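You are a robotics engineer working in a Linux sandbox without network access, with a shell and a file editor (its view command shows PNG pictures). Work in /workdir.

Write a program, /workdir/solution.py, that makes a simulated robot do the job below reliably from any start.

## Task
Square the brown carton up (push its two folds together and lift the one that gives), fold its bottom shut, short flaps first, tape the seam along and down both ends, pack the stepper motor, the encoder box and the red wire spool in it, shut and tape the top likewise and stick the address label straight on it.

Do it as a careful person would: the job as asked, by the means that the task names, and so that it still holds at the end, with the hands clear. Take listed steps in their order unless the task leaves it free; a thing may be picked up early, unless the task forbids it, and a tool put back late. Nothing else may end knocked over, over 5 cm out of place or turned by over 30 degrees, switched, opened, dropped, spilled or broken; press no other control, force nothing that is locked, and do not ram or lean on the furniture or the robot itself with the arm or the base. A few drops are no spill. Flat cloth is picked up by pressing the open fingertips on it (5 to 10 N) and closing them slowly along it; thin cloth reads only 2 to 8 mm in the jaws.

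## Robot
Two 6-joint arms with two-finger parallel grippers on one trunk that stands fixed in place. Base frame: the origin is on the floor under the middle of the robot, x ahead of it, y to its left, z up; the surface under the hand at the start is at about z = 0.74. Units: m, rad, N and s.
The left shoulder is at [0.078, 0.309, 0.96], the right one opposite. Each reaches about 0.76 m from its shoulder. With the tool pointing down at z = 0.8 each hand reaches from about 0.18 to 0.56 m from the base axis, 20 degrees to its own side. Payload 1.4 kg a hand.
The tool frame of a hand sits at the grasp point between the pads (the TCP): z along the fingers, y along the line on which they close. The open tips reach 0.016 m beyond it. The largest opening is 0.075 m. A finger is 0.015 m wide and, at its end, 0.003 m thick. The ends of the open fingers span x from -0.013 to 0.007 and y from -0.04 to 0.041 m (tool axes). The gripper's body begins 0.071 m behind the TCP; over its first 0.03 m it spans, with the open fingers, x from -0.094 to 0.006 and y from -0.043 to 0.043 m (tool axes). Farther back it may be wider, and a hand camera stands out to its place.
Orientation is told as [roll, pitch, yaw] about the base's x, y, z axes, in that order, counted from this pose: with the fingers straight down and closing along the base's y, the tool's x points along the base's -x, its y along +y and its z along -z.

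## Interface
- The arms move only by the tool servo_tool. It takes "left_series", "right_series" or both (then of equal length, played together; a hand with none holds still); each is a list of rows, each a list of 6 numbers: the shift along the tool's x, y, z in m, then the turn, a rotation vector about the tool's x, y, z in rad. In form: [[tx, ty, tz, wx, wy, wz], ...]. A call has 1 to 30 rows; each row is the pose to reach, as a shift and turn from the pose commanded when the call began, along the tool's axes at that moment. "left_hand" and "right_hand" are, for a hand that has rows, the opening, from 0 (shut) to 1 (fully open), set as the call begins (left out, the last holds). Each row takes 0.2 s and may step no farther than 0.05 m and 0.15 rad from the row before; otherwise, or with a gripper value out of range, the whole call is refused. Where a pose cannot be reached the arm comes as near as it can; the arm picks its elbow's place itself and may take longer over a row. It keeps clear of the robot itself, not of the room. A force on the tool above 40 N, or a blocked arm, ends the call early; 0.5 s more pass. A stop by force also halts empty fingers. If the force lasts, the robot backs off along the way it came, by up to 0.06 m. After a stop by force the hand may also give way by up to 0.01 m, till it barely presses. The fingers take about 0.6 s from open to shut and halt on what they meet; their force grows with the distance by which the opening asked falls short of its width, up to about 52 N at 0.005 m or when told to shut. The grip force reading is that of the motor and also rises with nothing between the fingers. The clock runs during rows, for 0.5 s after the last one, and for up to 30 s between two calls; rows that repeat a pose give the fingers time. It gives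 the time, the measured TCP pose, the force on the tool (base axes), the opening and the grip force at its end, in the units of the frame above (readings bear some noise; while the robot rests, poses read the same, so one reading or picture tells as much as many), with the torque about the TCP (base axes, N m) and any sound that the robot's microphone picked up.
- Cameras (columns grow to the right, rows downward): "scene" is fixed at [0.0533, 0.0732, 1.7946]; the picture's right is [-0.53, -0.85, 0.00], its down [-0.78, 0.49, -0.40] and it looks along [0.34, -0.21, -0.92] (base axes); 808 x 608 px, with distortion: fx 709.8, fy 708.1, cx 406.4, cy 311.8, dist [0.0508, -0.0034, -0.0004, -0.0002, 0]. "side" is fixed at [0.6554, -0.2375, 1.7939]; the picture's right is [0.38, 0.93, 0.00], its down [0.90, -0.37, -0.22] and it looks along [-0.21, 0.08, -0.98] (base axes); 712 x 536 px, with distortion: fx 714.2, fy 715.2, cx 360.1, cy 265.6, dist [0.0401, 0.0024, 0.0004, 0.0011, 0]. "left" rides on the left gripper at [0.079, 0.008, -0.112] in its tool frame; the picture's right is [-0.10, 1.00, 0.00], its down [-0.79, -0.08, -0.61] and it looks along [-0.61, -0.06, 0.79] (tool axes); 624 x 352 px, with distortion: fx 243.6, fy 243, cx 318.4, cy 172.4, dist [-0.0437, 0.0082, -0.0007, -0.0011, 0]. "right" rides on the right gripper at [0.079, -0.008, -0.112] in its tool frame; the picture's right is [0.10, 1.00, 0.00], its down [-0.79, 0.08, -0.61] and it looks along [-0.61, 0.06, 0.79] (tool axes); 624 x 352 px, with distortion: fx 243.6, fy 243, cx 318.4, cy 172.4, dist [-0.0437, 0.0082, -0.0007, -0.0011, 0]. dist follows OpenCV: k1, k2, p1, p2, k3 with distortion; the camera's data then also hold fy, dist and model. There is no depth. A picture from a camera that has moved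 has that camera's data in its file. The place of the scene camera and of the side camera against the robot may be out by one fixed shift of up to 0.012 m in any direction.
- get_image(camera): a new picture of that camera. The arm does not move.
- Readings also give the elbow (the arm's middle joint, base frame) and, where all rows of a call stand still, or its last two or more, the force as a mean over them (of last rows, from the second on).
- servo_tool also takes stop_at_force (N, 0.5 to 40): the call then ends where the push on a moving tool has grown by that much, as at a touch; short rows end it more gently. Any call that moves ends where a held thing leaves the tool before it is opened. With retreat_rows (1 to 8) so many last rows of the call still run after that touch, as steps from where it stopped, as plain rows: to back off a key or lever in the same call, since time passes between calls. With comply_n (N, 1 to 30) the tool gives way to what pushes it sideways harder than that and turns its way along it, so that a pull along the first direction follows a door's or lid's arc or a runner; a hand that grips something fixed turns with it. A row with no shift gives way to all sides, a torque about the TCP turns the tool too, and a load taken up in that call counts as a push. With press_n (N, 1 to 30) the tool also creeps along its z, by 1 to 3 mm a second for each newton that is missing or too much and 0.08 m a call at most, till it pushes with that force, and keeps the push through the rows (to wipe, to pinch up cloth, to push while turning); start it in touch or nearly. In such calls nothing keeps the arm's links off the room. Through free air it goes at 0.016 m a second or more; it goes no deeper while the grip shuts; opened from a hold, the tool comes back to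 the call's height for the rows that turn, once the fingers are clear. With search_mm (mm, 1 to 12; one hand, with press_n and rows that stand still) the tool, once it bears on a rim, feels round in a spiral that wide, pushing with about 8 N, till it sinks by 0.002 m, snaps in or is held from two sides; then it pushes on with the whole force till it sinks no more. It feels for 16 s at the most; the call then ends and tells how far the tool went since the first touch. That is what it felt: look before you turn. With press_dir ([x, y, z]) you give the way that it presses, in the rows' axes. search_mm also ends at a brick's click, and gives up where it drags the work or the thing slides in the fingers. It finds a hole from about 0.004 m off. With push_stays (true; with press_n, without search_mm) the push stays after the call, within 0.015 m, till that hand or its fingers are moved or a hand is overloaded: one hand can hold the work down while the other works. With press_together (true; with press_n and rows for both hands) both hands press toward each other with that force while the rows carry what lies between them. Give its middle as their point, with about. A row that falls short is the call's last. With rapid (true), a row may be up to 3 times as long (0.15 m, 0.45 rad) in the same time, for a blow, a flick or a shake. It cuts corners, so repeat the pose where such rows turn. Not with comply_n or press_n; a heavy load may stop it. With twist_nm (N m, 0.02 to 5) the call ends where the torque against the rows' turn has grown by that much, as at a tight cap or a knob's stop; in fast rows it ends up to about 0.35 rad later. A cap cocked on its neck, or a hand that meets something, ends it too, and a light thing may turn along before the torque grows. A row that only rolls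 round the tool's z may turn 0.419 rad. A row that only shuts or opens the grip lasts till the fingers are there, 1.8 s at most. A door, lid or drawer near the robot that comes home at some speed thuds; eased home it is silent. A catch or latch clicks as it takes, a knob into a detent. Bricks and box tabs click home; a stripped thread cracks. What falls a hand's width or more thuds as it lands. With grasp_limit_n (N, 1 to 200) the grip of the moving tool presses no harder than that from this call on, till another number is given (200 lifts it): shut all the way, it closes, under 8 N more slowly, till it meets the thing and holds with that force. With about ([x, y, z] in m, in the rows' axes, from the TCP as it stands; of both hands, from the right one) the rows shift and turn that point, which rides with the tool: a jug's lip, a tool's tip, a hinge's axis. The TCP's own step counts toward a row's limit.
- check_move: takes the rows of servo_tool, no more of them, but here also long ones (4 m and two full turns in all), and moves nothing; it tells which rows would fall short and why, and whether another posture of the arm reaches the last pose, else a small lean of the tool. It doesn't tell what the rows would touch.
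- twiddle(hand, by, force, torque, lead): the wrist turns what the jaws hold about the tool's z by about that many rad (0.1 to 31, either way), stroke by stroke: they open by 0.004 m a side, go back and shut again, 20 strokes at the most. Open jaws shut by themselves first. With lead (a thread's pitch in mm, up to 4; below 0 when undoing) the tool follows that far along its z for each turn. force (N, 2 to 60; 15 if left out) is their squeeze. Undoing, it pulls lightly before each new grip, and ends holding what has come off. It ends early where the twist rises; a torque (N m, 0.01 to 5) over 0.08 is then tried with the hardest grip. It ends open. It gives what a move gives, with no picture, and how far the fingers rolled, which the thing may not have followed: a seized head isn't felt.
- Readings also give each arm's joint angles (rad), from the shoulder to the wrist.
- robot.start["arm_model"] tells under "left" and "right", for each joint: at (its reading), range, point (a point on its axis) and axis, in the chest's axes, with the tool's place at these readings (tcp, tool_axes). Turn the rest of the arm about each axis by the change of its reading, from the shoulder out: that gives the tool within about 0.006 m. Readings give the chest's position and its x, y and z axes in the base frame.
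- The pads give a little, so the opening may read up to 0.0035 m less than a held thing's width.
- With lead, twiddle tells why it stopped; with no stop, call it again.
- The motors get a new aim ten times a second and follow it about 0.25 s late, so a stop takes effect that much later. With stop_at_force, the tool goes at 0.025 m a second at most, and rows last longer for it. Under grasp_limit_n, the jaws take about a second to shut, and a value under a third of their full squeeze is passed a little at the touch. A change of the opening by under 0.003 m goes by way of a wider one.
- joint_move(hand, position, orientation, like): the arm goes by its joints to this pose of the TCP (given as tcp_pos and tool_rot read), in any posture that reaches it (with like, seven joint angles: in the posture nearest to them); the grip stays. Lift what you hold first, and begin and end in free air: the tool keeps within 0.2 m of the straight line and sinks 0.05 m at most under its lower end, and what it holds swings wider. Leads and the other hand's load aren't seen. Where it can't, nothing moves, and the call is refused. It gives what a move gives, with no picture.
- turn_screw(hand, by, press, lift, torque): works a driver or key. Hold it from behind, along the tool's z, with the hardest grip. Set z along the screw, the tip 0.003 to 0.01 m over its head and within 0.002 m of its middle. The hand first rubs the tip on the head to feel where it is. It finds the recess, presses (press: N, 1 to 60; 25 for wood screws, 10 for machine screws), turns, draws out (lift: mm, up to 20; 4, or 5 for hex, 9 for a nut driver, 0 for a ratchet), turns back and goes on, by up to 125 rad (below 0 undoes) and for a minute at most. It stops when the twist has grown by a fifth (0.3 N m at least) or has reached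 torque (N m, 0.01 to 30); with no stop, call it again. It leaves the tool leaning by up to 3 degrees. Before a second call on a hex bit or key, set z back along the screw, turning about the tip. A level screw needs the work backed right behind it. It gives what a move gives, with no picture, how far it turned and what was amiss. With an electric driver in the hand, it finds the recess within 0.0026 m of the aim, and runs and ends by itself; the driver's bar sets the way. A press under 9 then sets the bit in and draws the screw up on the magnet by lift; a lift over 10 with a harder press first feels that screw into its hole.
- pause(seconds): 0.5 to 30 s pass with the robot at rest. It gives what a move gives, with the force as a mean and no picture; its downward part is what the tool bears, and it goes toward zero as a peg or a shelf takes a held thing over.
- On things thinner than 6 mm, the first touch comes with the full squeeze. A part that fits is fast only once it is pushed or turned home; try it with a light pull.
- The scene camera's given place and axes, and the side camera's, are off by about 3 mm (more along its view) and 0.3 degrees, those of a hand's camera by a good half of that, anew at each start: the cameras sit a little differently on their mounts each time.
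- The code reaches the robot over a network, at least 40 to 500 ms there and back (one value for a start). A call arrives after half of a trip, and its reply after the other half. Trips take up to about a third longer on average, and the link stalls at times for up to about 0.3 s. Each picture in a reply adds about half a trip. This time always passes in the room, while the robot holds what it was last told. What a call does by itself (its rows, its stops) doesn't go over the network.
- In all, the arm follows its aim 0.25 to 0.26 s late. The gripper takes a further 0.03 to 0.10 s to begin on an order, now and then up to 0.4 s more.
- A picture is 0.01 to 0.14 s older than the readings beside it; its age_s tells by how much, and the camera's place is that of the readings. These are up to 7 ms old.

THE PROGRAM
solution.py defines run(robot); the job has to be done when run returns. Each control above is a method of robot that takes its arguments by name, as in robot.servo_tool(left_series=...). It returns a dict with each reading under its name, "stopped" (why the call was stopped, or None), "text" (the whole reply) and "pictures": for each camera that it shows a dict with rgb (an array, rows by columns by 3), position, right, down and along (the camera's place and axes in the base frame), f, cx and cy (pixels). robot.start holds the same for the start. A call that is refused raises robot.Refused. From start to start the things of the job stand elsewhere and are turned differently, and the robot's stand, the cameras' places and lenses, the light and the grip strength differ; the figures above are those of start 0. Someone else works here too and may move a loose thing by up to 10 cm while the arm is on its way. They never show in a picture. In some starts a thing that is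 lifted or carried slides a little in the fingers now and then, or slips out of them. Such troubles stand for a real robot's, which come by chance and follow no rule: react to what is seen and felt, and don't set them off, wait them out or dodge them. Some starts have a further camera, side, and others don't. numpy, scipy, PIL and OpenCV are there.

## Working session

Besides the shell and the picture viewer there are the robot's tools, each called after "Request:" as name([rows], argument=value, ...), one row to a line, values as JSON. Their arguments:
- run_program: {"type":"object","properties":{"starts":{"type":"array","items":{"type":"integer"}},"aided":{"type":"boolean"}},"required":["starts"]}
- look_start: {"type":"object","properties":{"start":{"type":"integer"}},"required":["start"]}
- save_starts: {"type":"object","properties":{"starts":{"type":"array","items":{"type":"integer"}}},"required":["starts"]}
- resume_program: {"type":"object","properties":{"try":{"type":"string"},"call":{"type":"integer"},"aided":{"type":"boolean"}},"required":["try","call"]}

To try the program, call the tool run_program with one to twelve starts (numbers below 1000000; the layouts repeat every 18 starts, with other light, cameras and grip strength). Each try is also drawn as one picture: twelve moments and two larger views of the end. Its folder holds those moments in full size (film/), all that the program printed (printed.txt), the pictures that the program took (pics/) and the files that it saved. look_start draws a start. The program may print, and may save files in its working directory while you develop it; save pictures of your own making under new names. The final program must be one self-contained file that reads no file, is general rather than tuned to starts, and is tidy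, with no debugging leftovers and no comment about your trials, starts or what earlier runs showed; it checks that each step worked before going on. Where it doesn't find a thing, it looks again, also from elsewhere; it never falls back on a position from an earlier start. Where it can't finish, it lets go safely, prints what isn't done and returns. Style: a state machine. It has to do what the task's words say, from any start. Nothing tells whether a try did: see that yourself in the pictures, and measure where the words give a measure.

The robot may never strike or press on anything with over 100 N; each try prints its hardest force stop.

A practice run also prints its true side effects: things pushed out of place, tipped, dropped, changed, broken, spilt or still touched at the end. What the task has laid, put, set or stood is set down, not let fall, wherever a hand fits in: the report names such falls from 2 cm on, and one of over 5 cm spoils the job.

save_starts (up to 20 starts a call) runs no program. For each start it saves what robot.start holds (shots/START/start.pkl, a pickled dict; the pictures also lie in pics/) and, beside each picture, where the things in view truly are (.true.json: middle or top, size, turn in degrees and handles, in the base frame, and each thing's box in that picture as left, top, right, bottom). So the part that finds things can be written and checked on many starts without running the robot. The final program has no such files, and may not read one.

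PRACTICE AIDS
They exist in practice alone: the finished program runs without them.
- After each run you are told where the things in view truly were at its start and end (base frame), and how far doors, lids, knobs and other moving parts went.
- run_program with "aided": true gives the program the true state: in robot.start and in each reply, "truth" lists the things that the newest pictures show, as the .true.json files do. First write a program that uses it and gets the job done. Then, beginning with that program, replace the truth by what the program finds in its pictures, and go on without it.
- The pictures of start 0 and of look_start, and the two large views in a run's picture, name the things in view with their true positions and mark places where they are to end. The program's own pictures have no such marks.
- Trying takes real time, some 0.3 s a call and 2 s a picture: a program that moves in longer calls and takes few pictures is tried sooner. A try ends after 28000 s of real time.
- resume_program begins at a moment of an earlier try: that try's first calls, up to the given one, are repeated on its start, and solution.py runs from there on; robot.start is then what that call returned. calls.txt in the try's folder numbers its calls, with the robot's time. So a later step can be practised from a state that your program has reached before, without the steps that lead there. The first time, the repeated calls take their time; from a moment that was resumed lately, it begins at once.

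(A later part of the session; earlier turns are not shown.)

```bash
cd /workdir; ls runs | tail -15; wc -l src/*.py; for s in 7 8 9 11 12 13 14 15 16 17; do echo "== $s"; grep "RECOVER\|STOPPED\|: the\|: a \|taped\|inside\|paper\|Not done\|Error\|TROUBLE" runs/050_start$s/log.txt | cut -c1-170 | head -20; done
```

```text
049_start0
049_start1
049_start2
049_start4
049_start6
050_start11
050_start12
050_start13
050_start14
050_start15
050_start16
050_start17
050_start7
050_start8
050_start9
   167 src/base0.py
   148 src/bot.py
    76 src/carton.py
   119 src/dev.py
   234 src/find.py
  1082 src/job.py
   212 src/kin.py
   122 src/plan.py
   248 src/see.py
  2408 total
== 7
fold_far: the near flap is not held flat
#162 RECOVER |l 398,-130,911 lag -24,35,-65 F -1,1,12 |r 367,-247,1089 lag -1,0,1 F -1,0,-3 |=
#251 taped [(2, 0), (8, 0), (3, 0)] 52 |l 422,-56,912 lag -10,23,-84 F -1,-1,16 |r 313,31,1036 lag 9,-18,15 F -1,5,-7 |=
#304 taped [(2, 0), (8, 0), (3, 0)] 52 |l 421,-55,913 lag -10,23,-84 F 0,0,15 |r 315,29,1037 lag 10,-19,15 F -2,9,-2 |=
#382 STOPPED in row 5 (left hand): the held thing left the tool; th
pack: a move ended early: stopped in row 5 (left hand): the held thing left the tool; the commanded pose is now the measured one
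#382 RECOVER |l 435,113,831 lag 0,0,0 F -2,0,0 |=
#452 inside 0.000 -89,61,-7 |l 348,-56,983 lag 0,1,3 F -4,3,-3 |r 431,-139,954 lag 2,0,3 F 0,0,0 |C508,-152,787 y-87 t90 bb:90 fb:90 lb:89 lt:-35 rt:-41 rw:89 
#544 taped [(3, 0), (9, 0), (4, 0)] 52 |l 435,-53,834 lag -14,29,-82 F 0,0,15 |r 331,39,959 lag 9,-19,13 F -1,5,-6 |=
#591 paper 818 0.000 |l 414,-114,955 lag 0,0,-3 F -11,9,-4 |r 354,-272,947 lag 0,0,2 F 1,1,-1 |C501,-110,787 y-56 t90 bb:90 bt:90 fb:90 ft:90 lb:89 lt:89 rt:89 rw:89 
== 8
raise_fold: the fingertips have missed the folds
#60 RECOVER |l 483,-10,740 lag -4,-17,1 F -2,5,2 |r 514,-307,751 lag -8,15,-9 F 11,-4,1 |=
#97 STOPPED in row 6 (right hand): the arm was blocked; the comman
square_up: a move ended early: stopped in row 6 (right hand): the arm was blocked; the commanded pose is now the measured one
#97 RECOVER |l 424,-67,933 lag 0,-1,0 F 1,0,1 |r 432,-297,942 lag 0,0,0 F -10,1,-5 |=
#217 taped [(2, 0), (0, 1), (3, 0)] 52 |l 460,-69,914 lag -20,29,-86 F 0,0,15 |r 327,19,1036 lag 12,-13,26 F -2,5,-3 |=
#270 taped [(2, 0), (8, 0), (3, 0)] 52 |l 450,-58,913 lag -10,23,-90 F 1,0,17 |r 334,21,1038 lag 13,-16,25 F -2,3,-5 |=
pack: the red wire spool is no longer where it was seen
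#391 RECOVER |r 448,89,838 lag 0,-1,-5 F -3,-1,2 |C538,-157,787 y-89 t90 bb:90 fb:90 lb:89 lt:-39 rb:89 
#422 inside 0.000 91,-39,-7 |l 381,-58,985 lag 0,2,1 F 9,-4,2 |r 468,-135,956 lag -1,-1,1 F 3,2,2 |C538,-159,787 y-89 t90 bb:90 fb:90 lb:89 lt:-37 rt:-39 rw:91 
#505 taped [(4, 0), (8, 0), (4, 0)] 52 |l 466,-68,834 lag -27,34,-78 F -2,0,14 |r 325,22,964 lag 12,-19,15 F -2,4,-3 |=
#553 paper 1004 0.000 |l 442,-113,955 lag -2,-1,-2 F -8,5,-3 |r 387,-269,945 lag -3,-1,2 F 3,0,0 |C522,-106,787 y-51 t90 bb:90 bt:90 fb:90 ft:90 lb:89 lt:89 rt:89 rw:91 
== 9
#200 taped [(2, 0), (9, 0), (3, 0)] 52 |l 419,-55,910 lag -7,26,-83 F 0,0,16 |r 312,30,1035 lag 10,-17,17 F -2,1,-8 |=
pack: the stepper motor is no longer where it was seen
#252 RECOVER |r 280,195,836 lag -2,0,-5 F 1,1,2 |C521,-150,787 y-88 t90 bb:90 fb:90 lb:89 lt:-37 rb:89 
#342 inside 0.000 -87,-53,-7 |l 354,-60,982 lag -1,2,3 F 2,-2,0 |r 436,-142,957 lag 1,-1,1 F 2,1,0 |C522,-150,787 y-89 t90 bb:90 fb:90 lb:89 lt:-37 rt:-41 rw:88 
#432 taped [(3, 0), (9, 0), (4, 0)] 52 |l 424,-57,834 lag -17,34,-80 F 1,-1,15 |r 323,35,951 lag 10,-16,15 F 0,8,-4 |=
#480 paper 892 0.000 |l 411,-115,953 lag 1,-2,-2 F -4,4,-1 |r 353,-272,946 lag 0,-1,1 F 2,0,0 |C507,-105,787 y-54 t90 bb:90 bt:90 fb:90 ft:90 lb:89 lt:89 rt:89 rw:88 
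== 11
#60 NOTE left hand out of reach, approached as far as the arm can: row 18 (row 18: the arm would meet the other arm; short by 0.022 m and 0.07 rad)
align: a move ended early: out of reach
#60 RECOVER |l 381,55,970 lag -9,-20,0 F -3,3,1 |r 557,25,812 lag 2,0,5 F 5,2,0 |=
fold_far: the near flap is not held flat
#174 RECOVER |l 346,-133,914 lag -17,42,-65 F -1,-1,12 |r 319,-270,1076 lag 0,0,1 F 1,0,3 |=
#267 taped [(2, 0), (8, 0), (3, 0)] 52 |l 385,-57,915 lag -8,31,-84 F 0,0,15 |r 282,45,1043 lag 9,-25,12 F 0,5,-7 |=
#325 taped [(0, 0), (3, 0), (0, 0)] 52 |l 383,-53,915 lag -6,31,-83 F -1,0,16 |r 283,46,1044 lag 9,-26,12 F -3,3,-8 |=
#382 taped [(2, 0), (7, 0), (3, 0)] 52 |l 385,-53,915 lag -9,31,-83 F 2,-1,16 |r 287,43,1037 lag 8,-23,13 F -1,8,-4 |=
#439 taped [(2, 0), (9, 0), (3, 0)] 52 |l 395,-55,913 lag -14,29,-81 F 0,-1,15 |r 293,33,1029 lag 7,-15,15 F -5,4,-1 |=
pack: the red wire spool was not gripped
#540 RECOVER |r 361,149,829 lag -1,-1,2 F 0,0,0 |C461,-163,787 y-87 t90 bb:90 fb:90 lb:89 lt:-38 rb:89 
#571 inside 0.000 -16,-50,-7 |l 295,-66,985 lag 2,0,1 F 2,-2,1 |r 382,-143,956 lag -1,0,1 F 1,1,0 |C461,-163,787 y-87 t90 bb:90 fb:90 lb:89 lt:-37 rt:-40 rw:89 
#663 taped [(3, 0), (7, 0), (3, 0)] 42 |l 392,-56,836 lag -7,27,-81 F 1,-1,15 |r 279,70,942 lag 6,-24,10 F 0,7,-6 |=
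#710 paper 942 0.000 |l 375,-109,955 lag 0,-1,-3 F -3,2,-2 |r 309,-271,947 lag -3,-1,0 F 2,0,0 |C459,-116,787 y-60 t90 bb:90 bt:90 fb:90 ft:90 lb:89 lt:90 rt:90 rw:89 
== 12
#217 taped [(3, 0), (9, 0), (3, 0)] 52 |l 426,-54,911 lag -11,23,-83 F 0,-1,16 |r 316,33,1032 lag 10,-17,16 F -1,3,-5 |=
#345 inside 0.000 -86,60,-7 |l 352,-53,986 lag -1,-1,-1 F 4,-2,2 |r 436,-140,954 lag -2,0,3 F 1,0,0 |C507,-149,787 y-88 t90 bb:90 fb:90 lb:89 lt:-35 rt:-41 rw:88 
#426 taped [(3, 0), (8, 0), (4, 0)] 52 |l 433,-53,832 lag -15,30,-81 F 0,-2,16 |r 330,40,949 lag 9,-18,16 F -1,1,-2 |=
take_label: a pose is out of reach
#442 RECOVER |l 557,41,848 lag 1,2,-3 F -14,3,0 |=
take_label: a pose is out of reach
#447 RECOVER |l 526,23,849 lag 0,-1,-3 F -4,2,0 |=
take_label: a pose is out of reach
#452 RECOVER |l 528,19,849 lag -2,1,-5 F 3,-1,2 |=
take_label: a pose is out of reach
#457 RECOVER |l 521,10,846 lag 0,-2,-2 F -3,3,0 |=
take_label: a pose is out of reach
#462 RECOVER |l 520,10,846 lag 1,0,-2 F -7,7,0 |=
take_label: a pose is out of reach
#467 RECOVER |l 521,8,850 lag 0,0,-5 F 2,-2,1 |=
take_label: a pose is out of reach
#472 RECOVER |l 520,10,846 lag 0,-1,-1 F -7,7,0 |=
take_label: a pose is out of reach
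#477 RECOVER |l 519,9,846 lag 1,-1,-1 F -2,1,1 |=
TOO MUCH TROUBLE
== 13
#199 taped [(2, 0), (9, 0), (3, 0)] 52 |l 427,-50,917 lag -11,22,-89 F 0,-1,18 |r 312,32,1037 lag 11,-18,15 F -2,4,-5 |=
#253 taped [(2, 0), (8, 0), (3, 0)] 52 |l 431,-50,916 lag -16,25,-87 F 0,-1,16 |r 329,30,1029 lag 7,-10,21 F -1,3,-6 |=
pack: the red wire spool could not be set down
#372 RECOVER |r 437,-143,953 lag 1,2,3 F 0,1,-2 |C523,-181,787 y-87 t90 bb:90 fb:90 lb:89 lt:-46 rt:-41 rw:87 
#419 inside 0.000 80,-44,-7 |l 314,-99,985 lag 1,1,1 F 2,-2,2 |r 436,-132,956 lag 0,0,1 F 1,1,-1 |C515,-150,787 y-91 t90 bb:90 fb:90 lb:89 lt:-46 rt:-41 rw:87 
#501 taped [(3, 0), (8, 0), (4, 0)] 52 |l 428,-55,837 lag -15,30,-85 F 0,0,15 |r 324,39,959 lag 10,-21,14 F -1,4,-8 |=
#521 STOPPED in row 2 (left hand): the force on the tool passed its
#551 paper 918 0.000 |l 413,-113,955 lag -1,-1,-2 F -4,4,-1 |r 355,-271,947 lag -2,1,0 F 1,1,1 |C498,-106,787 y-56 t90 bb:90 bt:90 fb:90 ft:90 lb:89 lt:89 rt:89 rw:87 
== 14
#289 taped [(2, 0), (9, 0), (3, 0)] 52 |l 425,-53,913 lag -12,23,-84 F -1,0,16 |r 311,30,1034 lag 11,-17,16 F -2,5,-4 |=
#398 inside 0.000 84,-46,-7 |l 355,-57,984 lag -1,0,2 F 2,-1,0 |r 437,-141,956 lag 1,-1,0 F 2,0,0 |C514,-153,787 y-90 t90 bb:90 fb:90 lb:89 lt:-35 rt:-39 rw:87 
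#481 taped [(3, 0), (8, 0), (4, 0)] 52 |l 430,-55,834 lag -17,29,-82 F 0,0,16 |r 320,36,954 lag 11,-21,15 F -1,5,-5 |=
#529 paper 957 4.764 |l 412,-116,955 lag -1,-1,-3 F -5,4,-2 |r 351,-273,945 lag -1,0,2 F 2,1,0 |C497,-111,787 y-56 t90 bb:90 bt:90 fb:90 ft:90 lb:89 lt:89 rt:89 rw:87 
== 15
survey: the flat carton is not to be seen
#20 RECOVER |l 475,73,1019 lag 0,2,-1 F -5,8,-3 |C423,-207,742 y-78 t0 rw:2 
#229 taped [(2, 0), (9, 0), (3, 0)] 52 |l 423,-53,915 lag -12,29,-87 F 2,-2,16 |r 310,30,1036 lag 11,-18,17 F 0,8,-3 |=
#335 inside 0.000 81,-43,-7 |l 352,-57,985 lag 0,0,1 F 9,-4,2 |r 438,-140,954 lag 1,-1,3 F 0,-1,0 |C515,-152,787 y-88 t90 bb:90 fb:90 lb:89 lt:-35 rt:-40 rw:87 
#438 taped [(3, 0), (8, 0), (4, 0)] 52 |l 435,-53,838 lag -20,25,-84 F -1,0,15 |r 326,37,961 lag 11,-19,13 F -1,6,-4 |=
#485 paper 919 4.764 |l 416,-112,956 lag 0,-1,-4 F 5,-3,2 |r 357,-270,947 lag 0,0,1 F 1,0,0 |C501,-106,787 y-54 t90 bb:90 bt:90 fb:90 ft:90 lb:89 lt:89 rt:89 rw:87 
== 16
#66 STOPPED in row 13 (left hand): the force on the tool passed it
#81 STOPPED in row 11 (left hand): the force on the tool passed it
#208 STOPPED in row 1 (right hand): the held thing left the tool; t
tape: a move ended early: stopped in row 1 (right hand): the held thing left the tool; the commanded pose is now the measured one
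#208 RECOVER |l 356,-4,989 lag 0,0,0 F 0,0,0 |r 436,-594,812 lag 0,0,0 F 1,1,0 |=
#257 taped [(2, 0), (8, 0), (3, 0)] 52 |l 426,-56,914 lag -11,23,-85 F 0,0,16 |r 315,31,1040 lag 10,-19,15 F -1,4,-4 |=
#335 STOPPED in row 1 (right hand): the held thing left the tool; t
pack: a move ended early: stopped in row 1 (right hand): the held thing left the tool; the commanded pose is now the measured one
#335 RECOVER |r 442,143,827 lag 0,-1,0 F 0,0,1 |=
#386 inside 0.002 -91,-58,-7 |l 310,-95,984 lag 1,0,1 F 7,-5,3 |r 435,-134,965 lag 1,-1,1 F 0,0,-1 |C514,-149,787 y-87 t90 bb:90 fb:90 lb:89 lt:-36 rt:-41 rw:89 
#487 taped [(3, 0), (9, 0), (3, 0)] 42 |l 431,-52,835 lag -15,29,-83 F -2,0,15 |r 308,59,940 lag 9,-18,13 F -1,6,-8 |=
#535 paper 955 0.000 |l 414,-112,955 lag 0,-1,-3 F 9,-6,2 |r 356,-269,947 lag 0,0,1 F 2,0,0 |=
== 17
fold_far: the near flap is not held flat
#308 RECOVER |l 377,-97,852 lag -1,4,-6 F -2,1,2 |r 349,-286,1006 lag -2,0,1 F 0,0,0 |=
#396 taped [(2, 0), (9, 0), (3, 0)] 52 |l 425,-56,913 lag -13,24,-85 F 2,-1,17 |r 313,33,1033 lag 9,-18,16 F -1,4,-6 |=
#522 inside 0.004 88,61,-7 |l 310,-97,987 lag 2,-3,-2 F 0,1,1 |r 437,-141,954 lag -1,0,4 F 2,1,0 |C518,-162,787 y-92 t90 bb:90 fb:90 lb:89 lt:-37 rt:-40 rw:89 
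#603 taped [(3, 0), (9, 0), (4, 0)] 52 |l 431,-55,834 lag -15,31,-82 F -1,-1,16 |r 321,37,957 lag 9,-20,12 F 0,6,-7 |=
#650 paper 1068 3.576 |l 413,-113,952 lag 0,-1,0 F -4,3,-1 |r 357,-273,947 lag -4,2,1 F 1,0,0 |C499,-109,787 y-56 t90 bb:90 bt:90 fb:90 ft:90 lb:89 lt:89 rt:89 rw:89 
```

```bash
cd /workdir; sed -n 1,420p src/job.py
```

```text
UNKNOWN = [box(frame([.65, -.2, .7]), .5, 1, .125), box(frame([.85, -.25, .9]), .3, .35, .11)]
# Postures (degrees) from which the hands' cameras cover the table.
SURVEY = {'right': [(29, 1, 91, 75, 34, -105), (6, 25, 100, 41, 54, -96), (-1, -18, 114, 74, 5, -25), (-51, 7, 125, 40, -63, 93)],
          'left': [(4, 13, 115, 47, 54, -97), (-21, 5, 86, 79, 11, 10), (-53, -3, 100, 62, -24, 95), (-48, 38, 60, 75, -44, 78)]}


class Bench:
    """What is known of the table, and the ways of moving over it and looking at it."""

    def __init__(self, robot):
        self.bot = Bot(robot)
        self.eyes = Eyes(self.bot)
        self.places, self.carton, self.examined, self.views = {}, None, None, []
        self.front = self.left = None

    def limb(self, side, opening=None):
        held = self.bot.holding.get(side)
        return Limb(self.bot.arm[side], self.bot.opening(side) if opening is None else opening, load_of(*held) if held else NO_LOAD)

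    def boxes(self, but=()):
        but = [*but, *(held.name for held in self.bot.holding.values())]
        boxes = [b for name, place in self.places.items() if name not in but for b in boxes_of(name, place)]
        return boxes + (self.carton.boxes() if self.carton and CARTON not in but else [])

    def obstacles(self, side=None, but=()):
        """All that is in the way of one arm, or of both."""
        boxes = TRUNK + [TABLE_TOP] + (self.boxes(but) if self.places else UNKNOWN)
        return boxes + ([self.limb(OTHER[side]).body(self.bot.angles(OTHER[side]))] if side else [])

    def travel(self, side, goal, opening=None, but=(), speed=0.22):
        """Through free air to a pose."""
        bot = self.bot
        q, room = bot.arm[side].solve(goal)
        if room < -0.1:
            raise Trouble('a pose is out of reach')
        bot.retune(side)
        limb = self.limb(side, max(bot.opening(side), opening or 0))
        way = limb.route(bot.angles(side), bot.arm[side].within(q), self.obstacles(side, but))
        bot.swing({side: way}, speed, grips=None if opening is None else {side: opening})

    def park(self, *sides):
        for side in sides:
            spot = tip_at(V(.27, .5 * OUT[side], .98), tilted(rad(25) * OUT[side], rad(25)))
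            if gap(self.bot.pose(side), spot)[0] > 0.04:
                self.travel(side, spot)

    def look(self, side, target, distances, slope=30, bearing=None):
        """A picture of the target by this hand's camera, at about that slope to the vertical and towards that bearing."""
        bot = self.bot
        poses = np.concatenate([self.eyes.vantage(side, target, ANY_WAY, d) for d in distances])
        ray = target - (poses @ self.eyes.mount[side])[:, :3, 3]
        amiss = (np.arccos(-ray[:, 2] / np.linalg.norm(ray, axis=1)) - rad(slope)) ** 2
        if bearing is not None:
            amiss += 0.25 * wrap(np.arctan2(ray[:, 1], ray[:, 0]) - bearing) ** 2
        keep = np.argsort(amiss)[:len(amiss) // 3]
        q, mark = self.limb(side).rate(poses[keep], self.obstacles(side), False)
        far = 0.1 * ((q - bot.angles(side)) ** 2).sum(1)
        self.travel(side, poses[keep[np.argmin(6 * (1 - mark) ** 2 + 4 * amiss[keep] + far)]])
        return self.shoot(side)

    def shoot(self, camera):
        return self.eyes.shoot(camera)

    def overview(self):
        """Pictures of the whole table."""
        self.park('left')
        views = []
        for side in ('right', 'left'):
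            for posture in SURVEY[side]:
                self.travel(side, self.bot.arm[side].pose(np.radians(posture)), 0.0)
                views.append(self.shoot(side))
            if side == 'right':
                self.park(side)
                views += [self.shoot(camera) for camera in self.eyes.fixed]
        return views

    def free_cells(self, margin, but=()):
        """The cells of the map that lie on the table and this far from all things."""
        points = np.dstack([MAP, np.full(MAP.shape[:2], TABLE + 0.02)])
        inside = (MAP[..., 0] > self.front + margin) & (MAP[..., 1] < self.left - margin) & (MAP[..., 1] > self.places[GUN][1] - 0.12)
        inside &= (MAP - self.places[LEAFLET][:2]) @ level(self.places[LEAFLET][2])[:2] < 0.1
        return inside & (distances(points, [(T, half + 0.03 * EZ) for T, half in self.boxes(but)]) > margin)

    def locate(self, name, views):
        """Finds a thing in these views, at its place or near it; tells how far it was from there."""
        known = self.places[name]
        views = without(views, solids(self.carton.boxes()) if self.carton else [])
        fit = self.eyes.fit(views, [model_of(name, known)], (20, 14, 10, 6, 4, 3))
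        if fit.share < SURE:
            period = math.pi if name == FLAT else 2 * math.pi
            yaws = [yaw for yaw in KINDS[name].yaws if name == GUN or abs(wrap(rad(yaw) - known[2], period)) < 0.7]
            place = search(views, KINDS[name].patches, yaws, self.free_cells(0.0, [name]) & cells_near(known, 0.15))[0]
            place[2] = known[2] + wrap(place[2] - known[2], period)
            fit = max(fit, refine(self.eyes, name, views, place, (20, 14, 10, 6, 4, 3)), key=lambda f: f.share)
        return self.accept(name, fit)

    def accept(self, name, fit):
        """Takes a thing's place from a fit, if that is good enough; tells how far it is from the old one."""
        self.trace(name, fit)
        if fit.share < LIKELY:
            return None
        self.eyes.learn(fit)
        known, self.places[name] = self.places[name], fit.numbers
        return norm(fit.numbers[:2] - known[:2])

    def sight(self, name, sides, distances):
        """Looks at a thing from near by; where it isn't found, from farther off and from elsewhere."""
        for slope, more in ((30, 0), (15, .1), (45, .06)):
            target = on_table(*self.places[name], .02)[:3, 3]
            moved = self.locate(name, [self.look(side, target, np.add(distances, more), slope) for side in sides])
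            if moved is not None:
                return moved
        raise Trouble('the %s is not to be seen' % name)

    def sight_item(self, name):
        """Looks at an item and its neighbours from more and more sides, and ever farther round its place; tells if it was found."""
        target, views = on_table(*self.places[name], .02)[:3, 3], []
        for turn, distance in ((-50, .27), (50, .27), (0, .36), (120, .33), (-120, .33)):
            view = self.look('left', target, (distance, distance + .04), 30, heading(target - self.bot.arm['left'].base) + rad(turn))
            views += without([view], solids(self.boxes(ITEMS)))
            if len(views) > 1:
                areas = {item: self.free_cells(0.0, ITEMS) & cells_near(self.places[item], 0.075 * len(views)) for item in ITEMS if item in self.places}
                fits = find_items(self.eyes, views, areas)
                self.note('items', {n[:3]: round(f.share, 2) for n, f in fits.items()})
                self.places.update({item: fit.numbers for item, fit in fits.items() if fit.share > SURE})
                if name in fits:
                    return self.accept(name, fits[name]) is not None
        return False

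    def examine(self, guesses=None, sides=SIDES, folds=0.1):
        """Looks at the carton and keeps the one of these guesses that fits best, put right."""
        if not guesses and self.carton is self.examined:
            return
        guesses = guesses or [self.carton]
        spread = [.02, .02, .12, .2 if guesses[0].slack() else .05] + [folds] * 4

        def best(guesses):
            return max(((self.eyes.fit(views, [g.model(spread)], (30, 20, 14, 10, 6, 4)), g) for g in guesses), key=lambda pair: pair[0].share)
        for slope, bearing, more, enough in ((45, 60, 0, 0.7), (30, 90, .04, 0.66), (55, 30, .04, 0.58)):
            target = self.carton.pose()[:3, 3]
            views = [self.look(side, target, (.36 + more, .4 + more), slope, -OUT[side] * rad(bearing)) for side in sides]
            for shifts in ([(0, 0, 0)], [(x, y, 0) for x in (-.06, 0, .06) for y in (-.06, 0, .06)] + [(0, 0, .35), (0, 0, -.35)]):
                fit, guess = best([guess.changed(place=guess.numbers[:3] + shift) for guess in guesses for shift in shifts])
                if fit.share < 0.85:
                    rivals = [g.changed(place=fit.numbers[:3]) for g in guesses if g.stance == guess.stance and len(guesses) > 1]
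                    fit, guess = best([guess._replace(numbers=fit.numbers)] + rivals)
                self.trace(CARTON, fit)
                if fit.share >= enough:
                    self.eyes.learn(fit)
                    self.carton = self.examined = guess._replace(numbers=fit.numbers)
                    self.views = views
                    return
        raise Trouble('the carton is not to be made out')

    def flaps_may_be(self, *folds):
        """Guesses of the carton with its flaps at these folds (degrees); none, if it has just been examined."""
        return [self.carton.changed(folds=np.radians(fold)) for fold in folds if self.carton is not self.examined]

    def top_colours(self, T, xs, ys):
        """On a grid over the carton's top T, and for each of its last views: what that shows, and the warmth and shade there."""
        points = apply(T, np.dstack(np.meshgrid(xs, ys, [0], indexing='ij')))
        for again in (False, True):
            if again:
                self.views.append(self.look('left', T[:3, 3], (.27, .31), 15))
            hidden, warm, shade = (np.array([sample(getattr(view, name), view.project(points)[0]) for view in self.views])
                                   for name in ('hidden', 'warm', 'shade'))
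            if (hidden == 0).any(0).mean() > 0.95:
                break
        return hidden == 0, warm, shade

    def stance_seen(self):
        """The outline of the half sealed carton is alike in all stances; but on top there is the tape, the dark inside, or a plain wall."""
        top = on_table(*self.carton.turned(STANDING).numbers[:3], WALL + FLAP)
        seen, warm, shade = self.top_colours(top, np.linspace(-0.085, 0.085, 15), np.linspace(-0.06, 0.06, 11))
        light, middle, dark = np.percentile(shade[seen], (10, 50, 85))
        self.note('top', seen.any(0).mean(), (warm[seen] > TAPE_WARMTH).mean(), light, middle, dark)
        if (seen & (warm > TAPE_WARMTH)).any(0)[:, 4:7].mean() > 0.6 and middle < 0.6:
            return UPENDED
        return STANDING if dark - light > 0.45 or middle > 0.7 else LYING

    def seam_taped(self):
        """Whether tape is to be seen on both sides of the seam, all along it."""
        seen, warm, _ = self.top_colours(self.carton.lid(), np.linspace(-0.098, 0.098, 20), (-0.008, 0.008))
        self.note('seam', seen.any(0).sum(), np.sort(100 * (seen * warm).max(0), None).astype(int)[::4].tolist())
        return (seen.any(0) & ~(seen & (warm > TAPE_WARMTH)).any(0)).sum() < 3

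    def fallen_in(self):
        """Where in the carton something lies that was not set down there, if anywhere."""
        floor = self.carton.floor()
        views = [self.look('left', floor[:3, 3], (.38, .42), 10, rad(bearing)) for bearing in (-90, 0)]
        views = without(views, solids([box(floor @ P @ T, *half + 0.006) for item, P in self.packed.items() for T, half in KINDS[item].parts]))
        inside = distances(np.dstack([MAP, np.full(MAP.shape[:2], TABLE)]), [box(floor, LONG, SHORT, 1)]) < -0.018
        place, score = search(views, [(like_thing, .03, 0, 0, .02, .02, 0)], [0], inside)
        self.note('inside', score, apply(inv(floor), V(*place[:2], TABLE)))
        return frame(apply(inv(floor), V(*place[:2], floor[2, 3]))) if score > 0.5 else None

    def trace(self, name, fit):
        pass


TAPE_WARMTH = 0.74
Held = namedtuple('Held', 'name grasp')
Goals = namedtuple('Goals', 'poses marks boxes height middle', defaults=(0.06, None))
FLARED, AJAR = (-40, 0, -40, 0), (87, 52, 87, 52)
Grasp = namedtuple('Grasp', 'pose grasp goal mark')
WIDTH = {MOTOR: 0.042, ENCODER: 0.048, SPOOL: 0.05, GUN: 0.022}
# Turned by so many degrees, a thing is the same to the hand.
ALIKE = {MOTOR: 90, ENCODER: 180, SPOOL: 10, GUN: 360}
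# In the tape gun's frame: its roller, its centre of gravity, and the pose of the hand that works it.
ROLLER, GUN_CENTRE, GUN_WEIGHT = V(.141, -.0495, .029), V(.01, 0, .029), 4.2
GUN_GRASP = frame([-.06, -.017, .023], axes_zy(Ry(rad(-20)) @ -EZ, -EY))
# How far the roller's axis is from the inner face of the board that it rolls on.
RIDE = 0.012 + BOARD


@lru_cache(None)
def grasps(name):
    """Poses of the hand on a thing, in the thing's frame; for each the ways to come at it, square or somewhat askew; and their costs."""
    askew = [(0, 0)] if name in (SPOOL, GUN) else [(twist, lean) for twist in (0, -10, 10, -20, 20) for lean in (0, -12, 12)]
    ways = [(yaw + twist, lean, 0.005 * abs(twist) + 0.012 * abs(lean)) for twist, lean in askew for yaw in range(0, 360, ALIKE[name])]
    p = GUN_GRASP[:3, 3] if name == GUN else V(0, 0, 2 * KINDS[name].parts[0][1][2] - 0.01)
    found = [(frame(p, tilted(0, rad(tilt))), [frame(p, Rz(rad(yaw)) @ Rx(rad(lean)) @ tilted(0, rad(tilt))) for yaw, lean, _ in ways],
              [cost + 0.004 * max(tilt - 32, 0) + 0.001 * max(-tilt, 0) for _, _, cost in ways])
             for tilt in (-36, -32, -28, -24, -16, -8, -4, 0, 4, 8, 12, 16, 20, 24, 28, 32, 36, 40, 44, 48, 52)]
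    return [np.array(column) for column in zip(*found)]


def load_of(name, grasp):
    """A thing in the hand, as balls."""
    parts = KINDS[name].parts[name == LABEL:]
    return np.array([(*apply(inv(grasp) @ T, [x, 0, 0]), max(half[1:]) + 0.004) for T, half in parts for x in {half[1] - half[0], half[0] - half[1]}])


def gun_at(S, roller, lean):
    """The gun's pose with its roller at this point of the frame S, and its handle leaning so many degrees over the x axis."""
    R = Ry(rad(180 - lean)) @ Rx(-math.pi / 2)
    return S @ frame(roller - R @ ROLLER, R)


MOST_VISITS = {'make_room': 12, 'align': 16, 'square_up': 10, 'pack': 24, 'turn': 14}
AGAIN_FROM = {'raise_fold': 'align', 'fold_far': 'fold_long', 'tape': 'turn', 'return_gun': 'check_seam', 'stick_label': 'press_label'}


class Job(Bench):
    """The state machine: each state is a method that does one step, checks it and names the next state."""

    def __init__(self, robot):
        super().__init__(robot)
        self.visits = Counter()
        self.gun_home, self.gun_lost, self.laid_whole = None, False, False
        self.packed, self.doubts, self.label_side = {}, [], 1

    def work(self, state='survey'):
        while state:
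            state = self.step(state)

    def step(self, state):
        """Runs one state and names the next; after trouble, that is the state from which to try again."""
        self.visits[state] += 1
        if self.visits[state] > MOST_VISITS.get(state, 8):
            self.give_up(state)
            return None
        try:
            return getattr(self, state)()
        except Trouble as why:
            print('%s: %s' % (state, why))
            self.recover()
            return AGAIN_FROM.get(state, state)

    def recover(self):
        """Draws the hands back, sets down what they still hold, and notes where a lost thing must have fallen."""
        bot, self.examined = self.bot, None
        for _ in range(3):
            try:
                lost = {side: held for side, held in bot.holding.items() if held.name in WIDTH and bot.opening(side) < 0.6 * WIDTH[held.name]}
                for side, (name, grasp) in lost.items():
                    T = bot.pose(side) @ inv(grasp)
                    self.places[name] = V(*T[:2, 3], heading(T[:3, 0]))
                    self.gun_lost |= name == GUN
                    del bot.holding[side]
                bot.move({s: [T, self.raised(s, shifted(T, -0.02 * T[:3, 2]), 0.05)] for s in SIDES for T in [bot.pose(s)]}, 0.12)
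                for side, (name, _) in list(bot.holding.items()):
                    if name == GUN:
                        self.lay_gun()
                    elif name in ITEMS:
                        self.put(side, on_table(*self.places[name]))
                self.park(*SIDES)
                return
            except Trouble as why:
                print('drawing back: %s' % why)

    def give_up(self, state):
        self.recover()
        with suppress(Trouble):
            self.bot.grip({side: OPEN for side, held in self.bot.holding.items() if held.name == LABEL} or {'left': self.bot.opening('left')})
        print('Not done: the job is left off at the step "%s".' % state.replace('_', ' '))

    def survey(self):
        self.places, self.front, self.left = take_stock(self.eyes, self.overview())
        self.gun_home = self.places[GUN]
        return 'make_room'

    def flat_spot(self):
        """Where the flat carton is opened: across the robot, next to the tape gun, and short of the feeder and the leaflet."""
        y = self.places[GUN][1] + 0.32
        beside = 1.4 * max(self.places[LABEL][1] - y - 0.32, 0)
        farthest = min(0.42, 0.66 + 0.85 * y, self.places[LEAFLET][0] - 0.17, self.places[LABEL][0] - 0.19 + beside)
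        return V(max(self.front + 0.125, farthest), y, math.pi / 2)

    def work_spot(self, yaw=90):
        return V(np.clip(0.43, self.front + 0.085, self.front + 0.21), -0.155, rad(yaw))

    def wanted_room(self):
        """How far each cell of the map lies outside the room that the work on the carton takes."""
        spot = self.work_spot()
        boxes = [box(on_table(*spot), 0.14, 0.13, 1)]
        if FLAT in self.places:
            start, goal = self.places[FLAT], self.flat_spot()
            goal[2] = start[2] + wrap(goal[2] - start[2])
            boxes += [box(on_table(*place), 0.195, TUBE + 0.005, 1) for place in np.linspace(start, goal, 7)]
            boxes.append(box(on_table(*goal) @ frame([0.25, 0, 0]), 0.06, 0.08, 1))
        return distances(np.dstack([MAP, np.full(MAP.shape[:2], TABLE)]), boxes)

    def make_room(self):
        room = self.wanted_room()
        spare = {name: room.flat[np.linalg.norm(MAP - self.places[name][:2], axis=-1).argmin()] for name in ITEMS}
        name = min(spare, key=spare.get)
        if spare[name] > 0.04:
            return 'align'
        if not self.sight_item(name):
            raise Trouble('the %s is not to be seen' % name)
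        self.clear_away(name)
        return 'make_room'

    def clear_away(self, name):
        """Sets an item aside; where its neighbours leave the fingers no room, one of them instead."""
        loose = sorted((item for item in ITEMS if item in self.places), key=lambda item: norm((self.places[item] - self.places[name])[:2]))
        close = [item for item in loose if norm((self.places[item] - self.places[name])[:2]) < 0.1]
        if not any(self.set_aside(item, 0.35) for item in close):
            self.set_aside(name, -1)

    def set_aside(self, name, least):
        """Puts an item on a free spot out of the carton's way, where the right hand can take it."""
        reach = {side: np.linalg.norm(MAP - self.bot.arm[side].base[:2], axis=-1) for side in SIDES}
        room = self.wanted_room()
        cost = reach['right'] + 6 * np.maximum(0.06 - room, 0) + 3 * (room < 0.046) + 5 * (reach['left'] > 0.57) + 5 * (MAP[..., 0] < 0.23)
        cost += sum(weight * ~self.free_cells(margin, [name]) for margin, weight in ((0.03, 5), (0.042, 0.3), (0.055, 0.12), (0.07, 0.04)))
        places = []
        for _ in range(4):
            spot = MAP.reshape(-1, 2)[cost.argmin()]
            if not places or cost.min() < 3:
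                places += [V(*spot, rad(yaw)) for yaw in range(0, ALIKE[name], 15)]
            cost += cells_near(spot, 0.035)
        slots = self.slots(name)
        endings = self.endings('right', name, slots)
        marks = V(*[self.choose_grasp('right', name, place, endings, 360 // ALIKE[name]).mark for place in places])
        self.note('stage ()', marks.max(), endings[1].max())
        goals = np.array([on_table(*place) for place in places])
        return self.shift(name, Goals(goals, np.minimum(marks + 0.7 - marks.max(), 0.7) * 2 - 0.7, self.obstacles(None, [name])), least)

    def slots(self, name):
        """Where in the carton an item may go: the first two at the ends, the last between them."""
        upright = self.carton if self.carton and self.carton.sealed else Carton(STANDING, True, np.r_[self.work_spot(), 0, np.radians(FLARED)])
        floor, half = upright.floor(), KINDS[name].parts[0][1]
        inside = upright.boxes() + [box(floor @ P @ T, *size) for item, P in self.packed.items() for T, size in KINDS[item].parts]
        yaws, room = ((0,), 0.02) if name == SPOOL else (range(-20, 21, 10), 0.007)
        girth = drum(frame([0, 0, 0.025]), half[0], 0) if name == SPOOL else solid(frame([0, 0, 0.025]), *half[:2], 0)
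        end, middle, options = LONG - half[0] - room - 0.002, (0, 0.008, 0.016, 0.024), []
        for xs in {MOTOR: ([end], [-end], middle), ENCODER: ([-end], [end], middle), SPOOL: (middle, [end], [-end])}[name]:
            goals = np.array([floor @ frame([x, y, 0], Rz(rad(yaw))) for x in xs for y in (0, -0.012, 0.012) for yaw in yaws])
            options.append((goals, V(*[distances(apply(goal, girth), inside).min() / room for goal in goals])))
        goals, marks = max(options, key=lambda option: min(option[1].max(), 0.5))
        return Goals(goals, marks, self.obstacles(None, [name, CARTON, FLAT]) + inside, WALL + FLAP + 0.025, floor[:3, 3])

    def endings(self, side, name, goals):
        """For each grasp of the thing, the best of the goals and its mark."""
        places = np.concatenate([goals.poses @ frame(R=Rz(rad(yaw))) for yaw in range(0, 360, ALIKE[name])])
        limb, poses = self.limb(side, WIDTH[name] + 0.014), places[:, None] @ grasps(name)[0]
        own = np.resize(goals.marks, len(places))[:, None]
        marks = np.minimum(own, 0.9) * np.ones(poses.shape[:2])
        for z in np.linspace(0, goals.height, 1 + round(goals.height / 0.05)):
            ok = marks > -0.5
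            marks[ok] = np.minimum(marks[ok], limb.rate(self.raised(side, poses[ok], z, goals.middle), goals.boxes, False)[1])
        marks += 0.01 * own
        return places[marks.argmax(0)], marks.max(0)

    def choose_grasp(self, side, name, place, endings, ways=None):
        """The grasp with which the hand has most room, both in taking the thing from this place and in putting it down."""
        held, approach, cost = grasps(name)
        poses, cost = on_table(*place) @ approach[:, :ways], cost[:, :ways]
        q, first = self.limb(side, OPEN).rate(poses, self.obstacles(None, [name, FLAT][:1 + bool(ways)]), False)
        first = np.minimum(first, self.limb(side).rate(self.raised(side, poses, 0.07), [])[1])
        mark = np.minimum(first.reshape(cost.shape), endings[1][:, None]) - cost + 0.05 * np.minimum(first, 0.7).reshape(cost.shape)
        far = ((q - self.bot.angles(side)) ** 2).sum(1).reshape(cost.shape)
        best = np.unravel_index((mark - 0.008 * far).argmax(), mark.shape)
        return Grasp(poses[best], held[best[0]], endings[0][best[0]], mark[best])

    def shift(self, name, goals, least=-1.0):
        """Brings a thing to one of the goals with the hand that is better placed for that; tells if one had room enough."""
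        endings = {side: self.endings(side, name, goals) for side in SIDES}
        plans = {side: self.choose_grasp(side, name, self.places[name], endings[side]) for side in SIDES}
        side = max(SIDES, key=lambda s: plans[s].mark + 0.02 * OUT[s])
        if plans[side].mark < least * endings['right'][1].max() - 0.06:
            return False
        self.park(OTHER[side])
        self.find_from_above(side, name, plans[side].pose)
        plan = self.choose_grasp(side, name, self.places[name], endings[side])
        self.note('take', side, name, describe(plan.pose), describe(plan.goal @ plan.grasp), plan.mark)
        if plan.mark < min(plans[side].mark, 0.5) - 0.2:
            raise Trouble('the %s is no longer where the hand can take it' % name)
        self.take(side, name, plan.pose, plan.grasp)
        self.put(side, plan.goal, goals.height, goals.middle)
        if OUT[side] * self.bot.pose(side)[1, 3] < -0.03 and goals.height < WALL:
            self.park(side)
        return True

    def raised(self, side, T, height, middle=None):
        """The pose this much higher, and nearer to a middle; high up the wrist can only hold the hand leaning away from the shoulder."""
```

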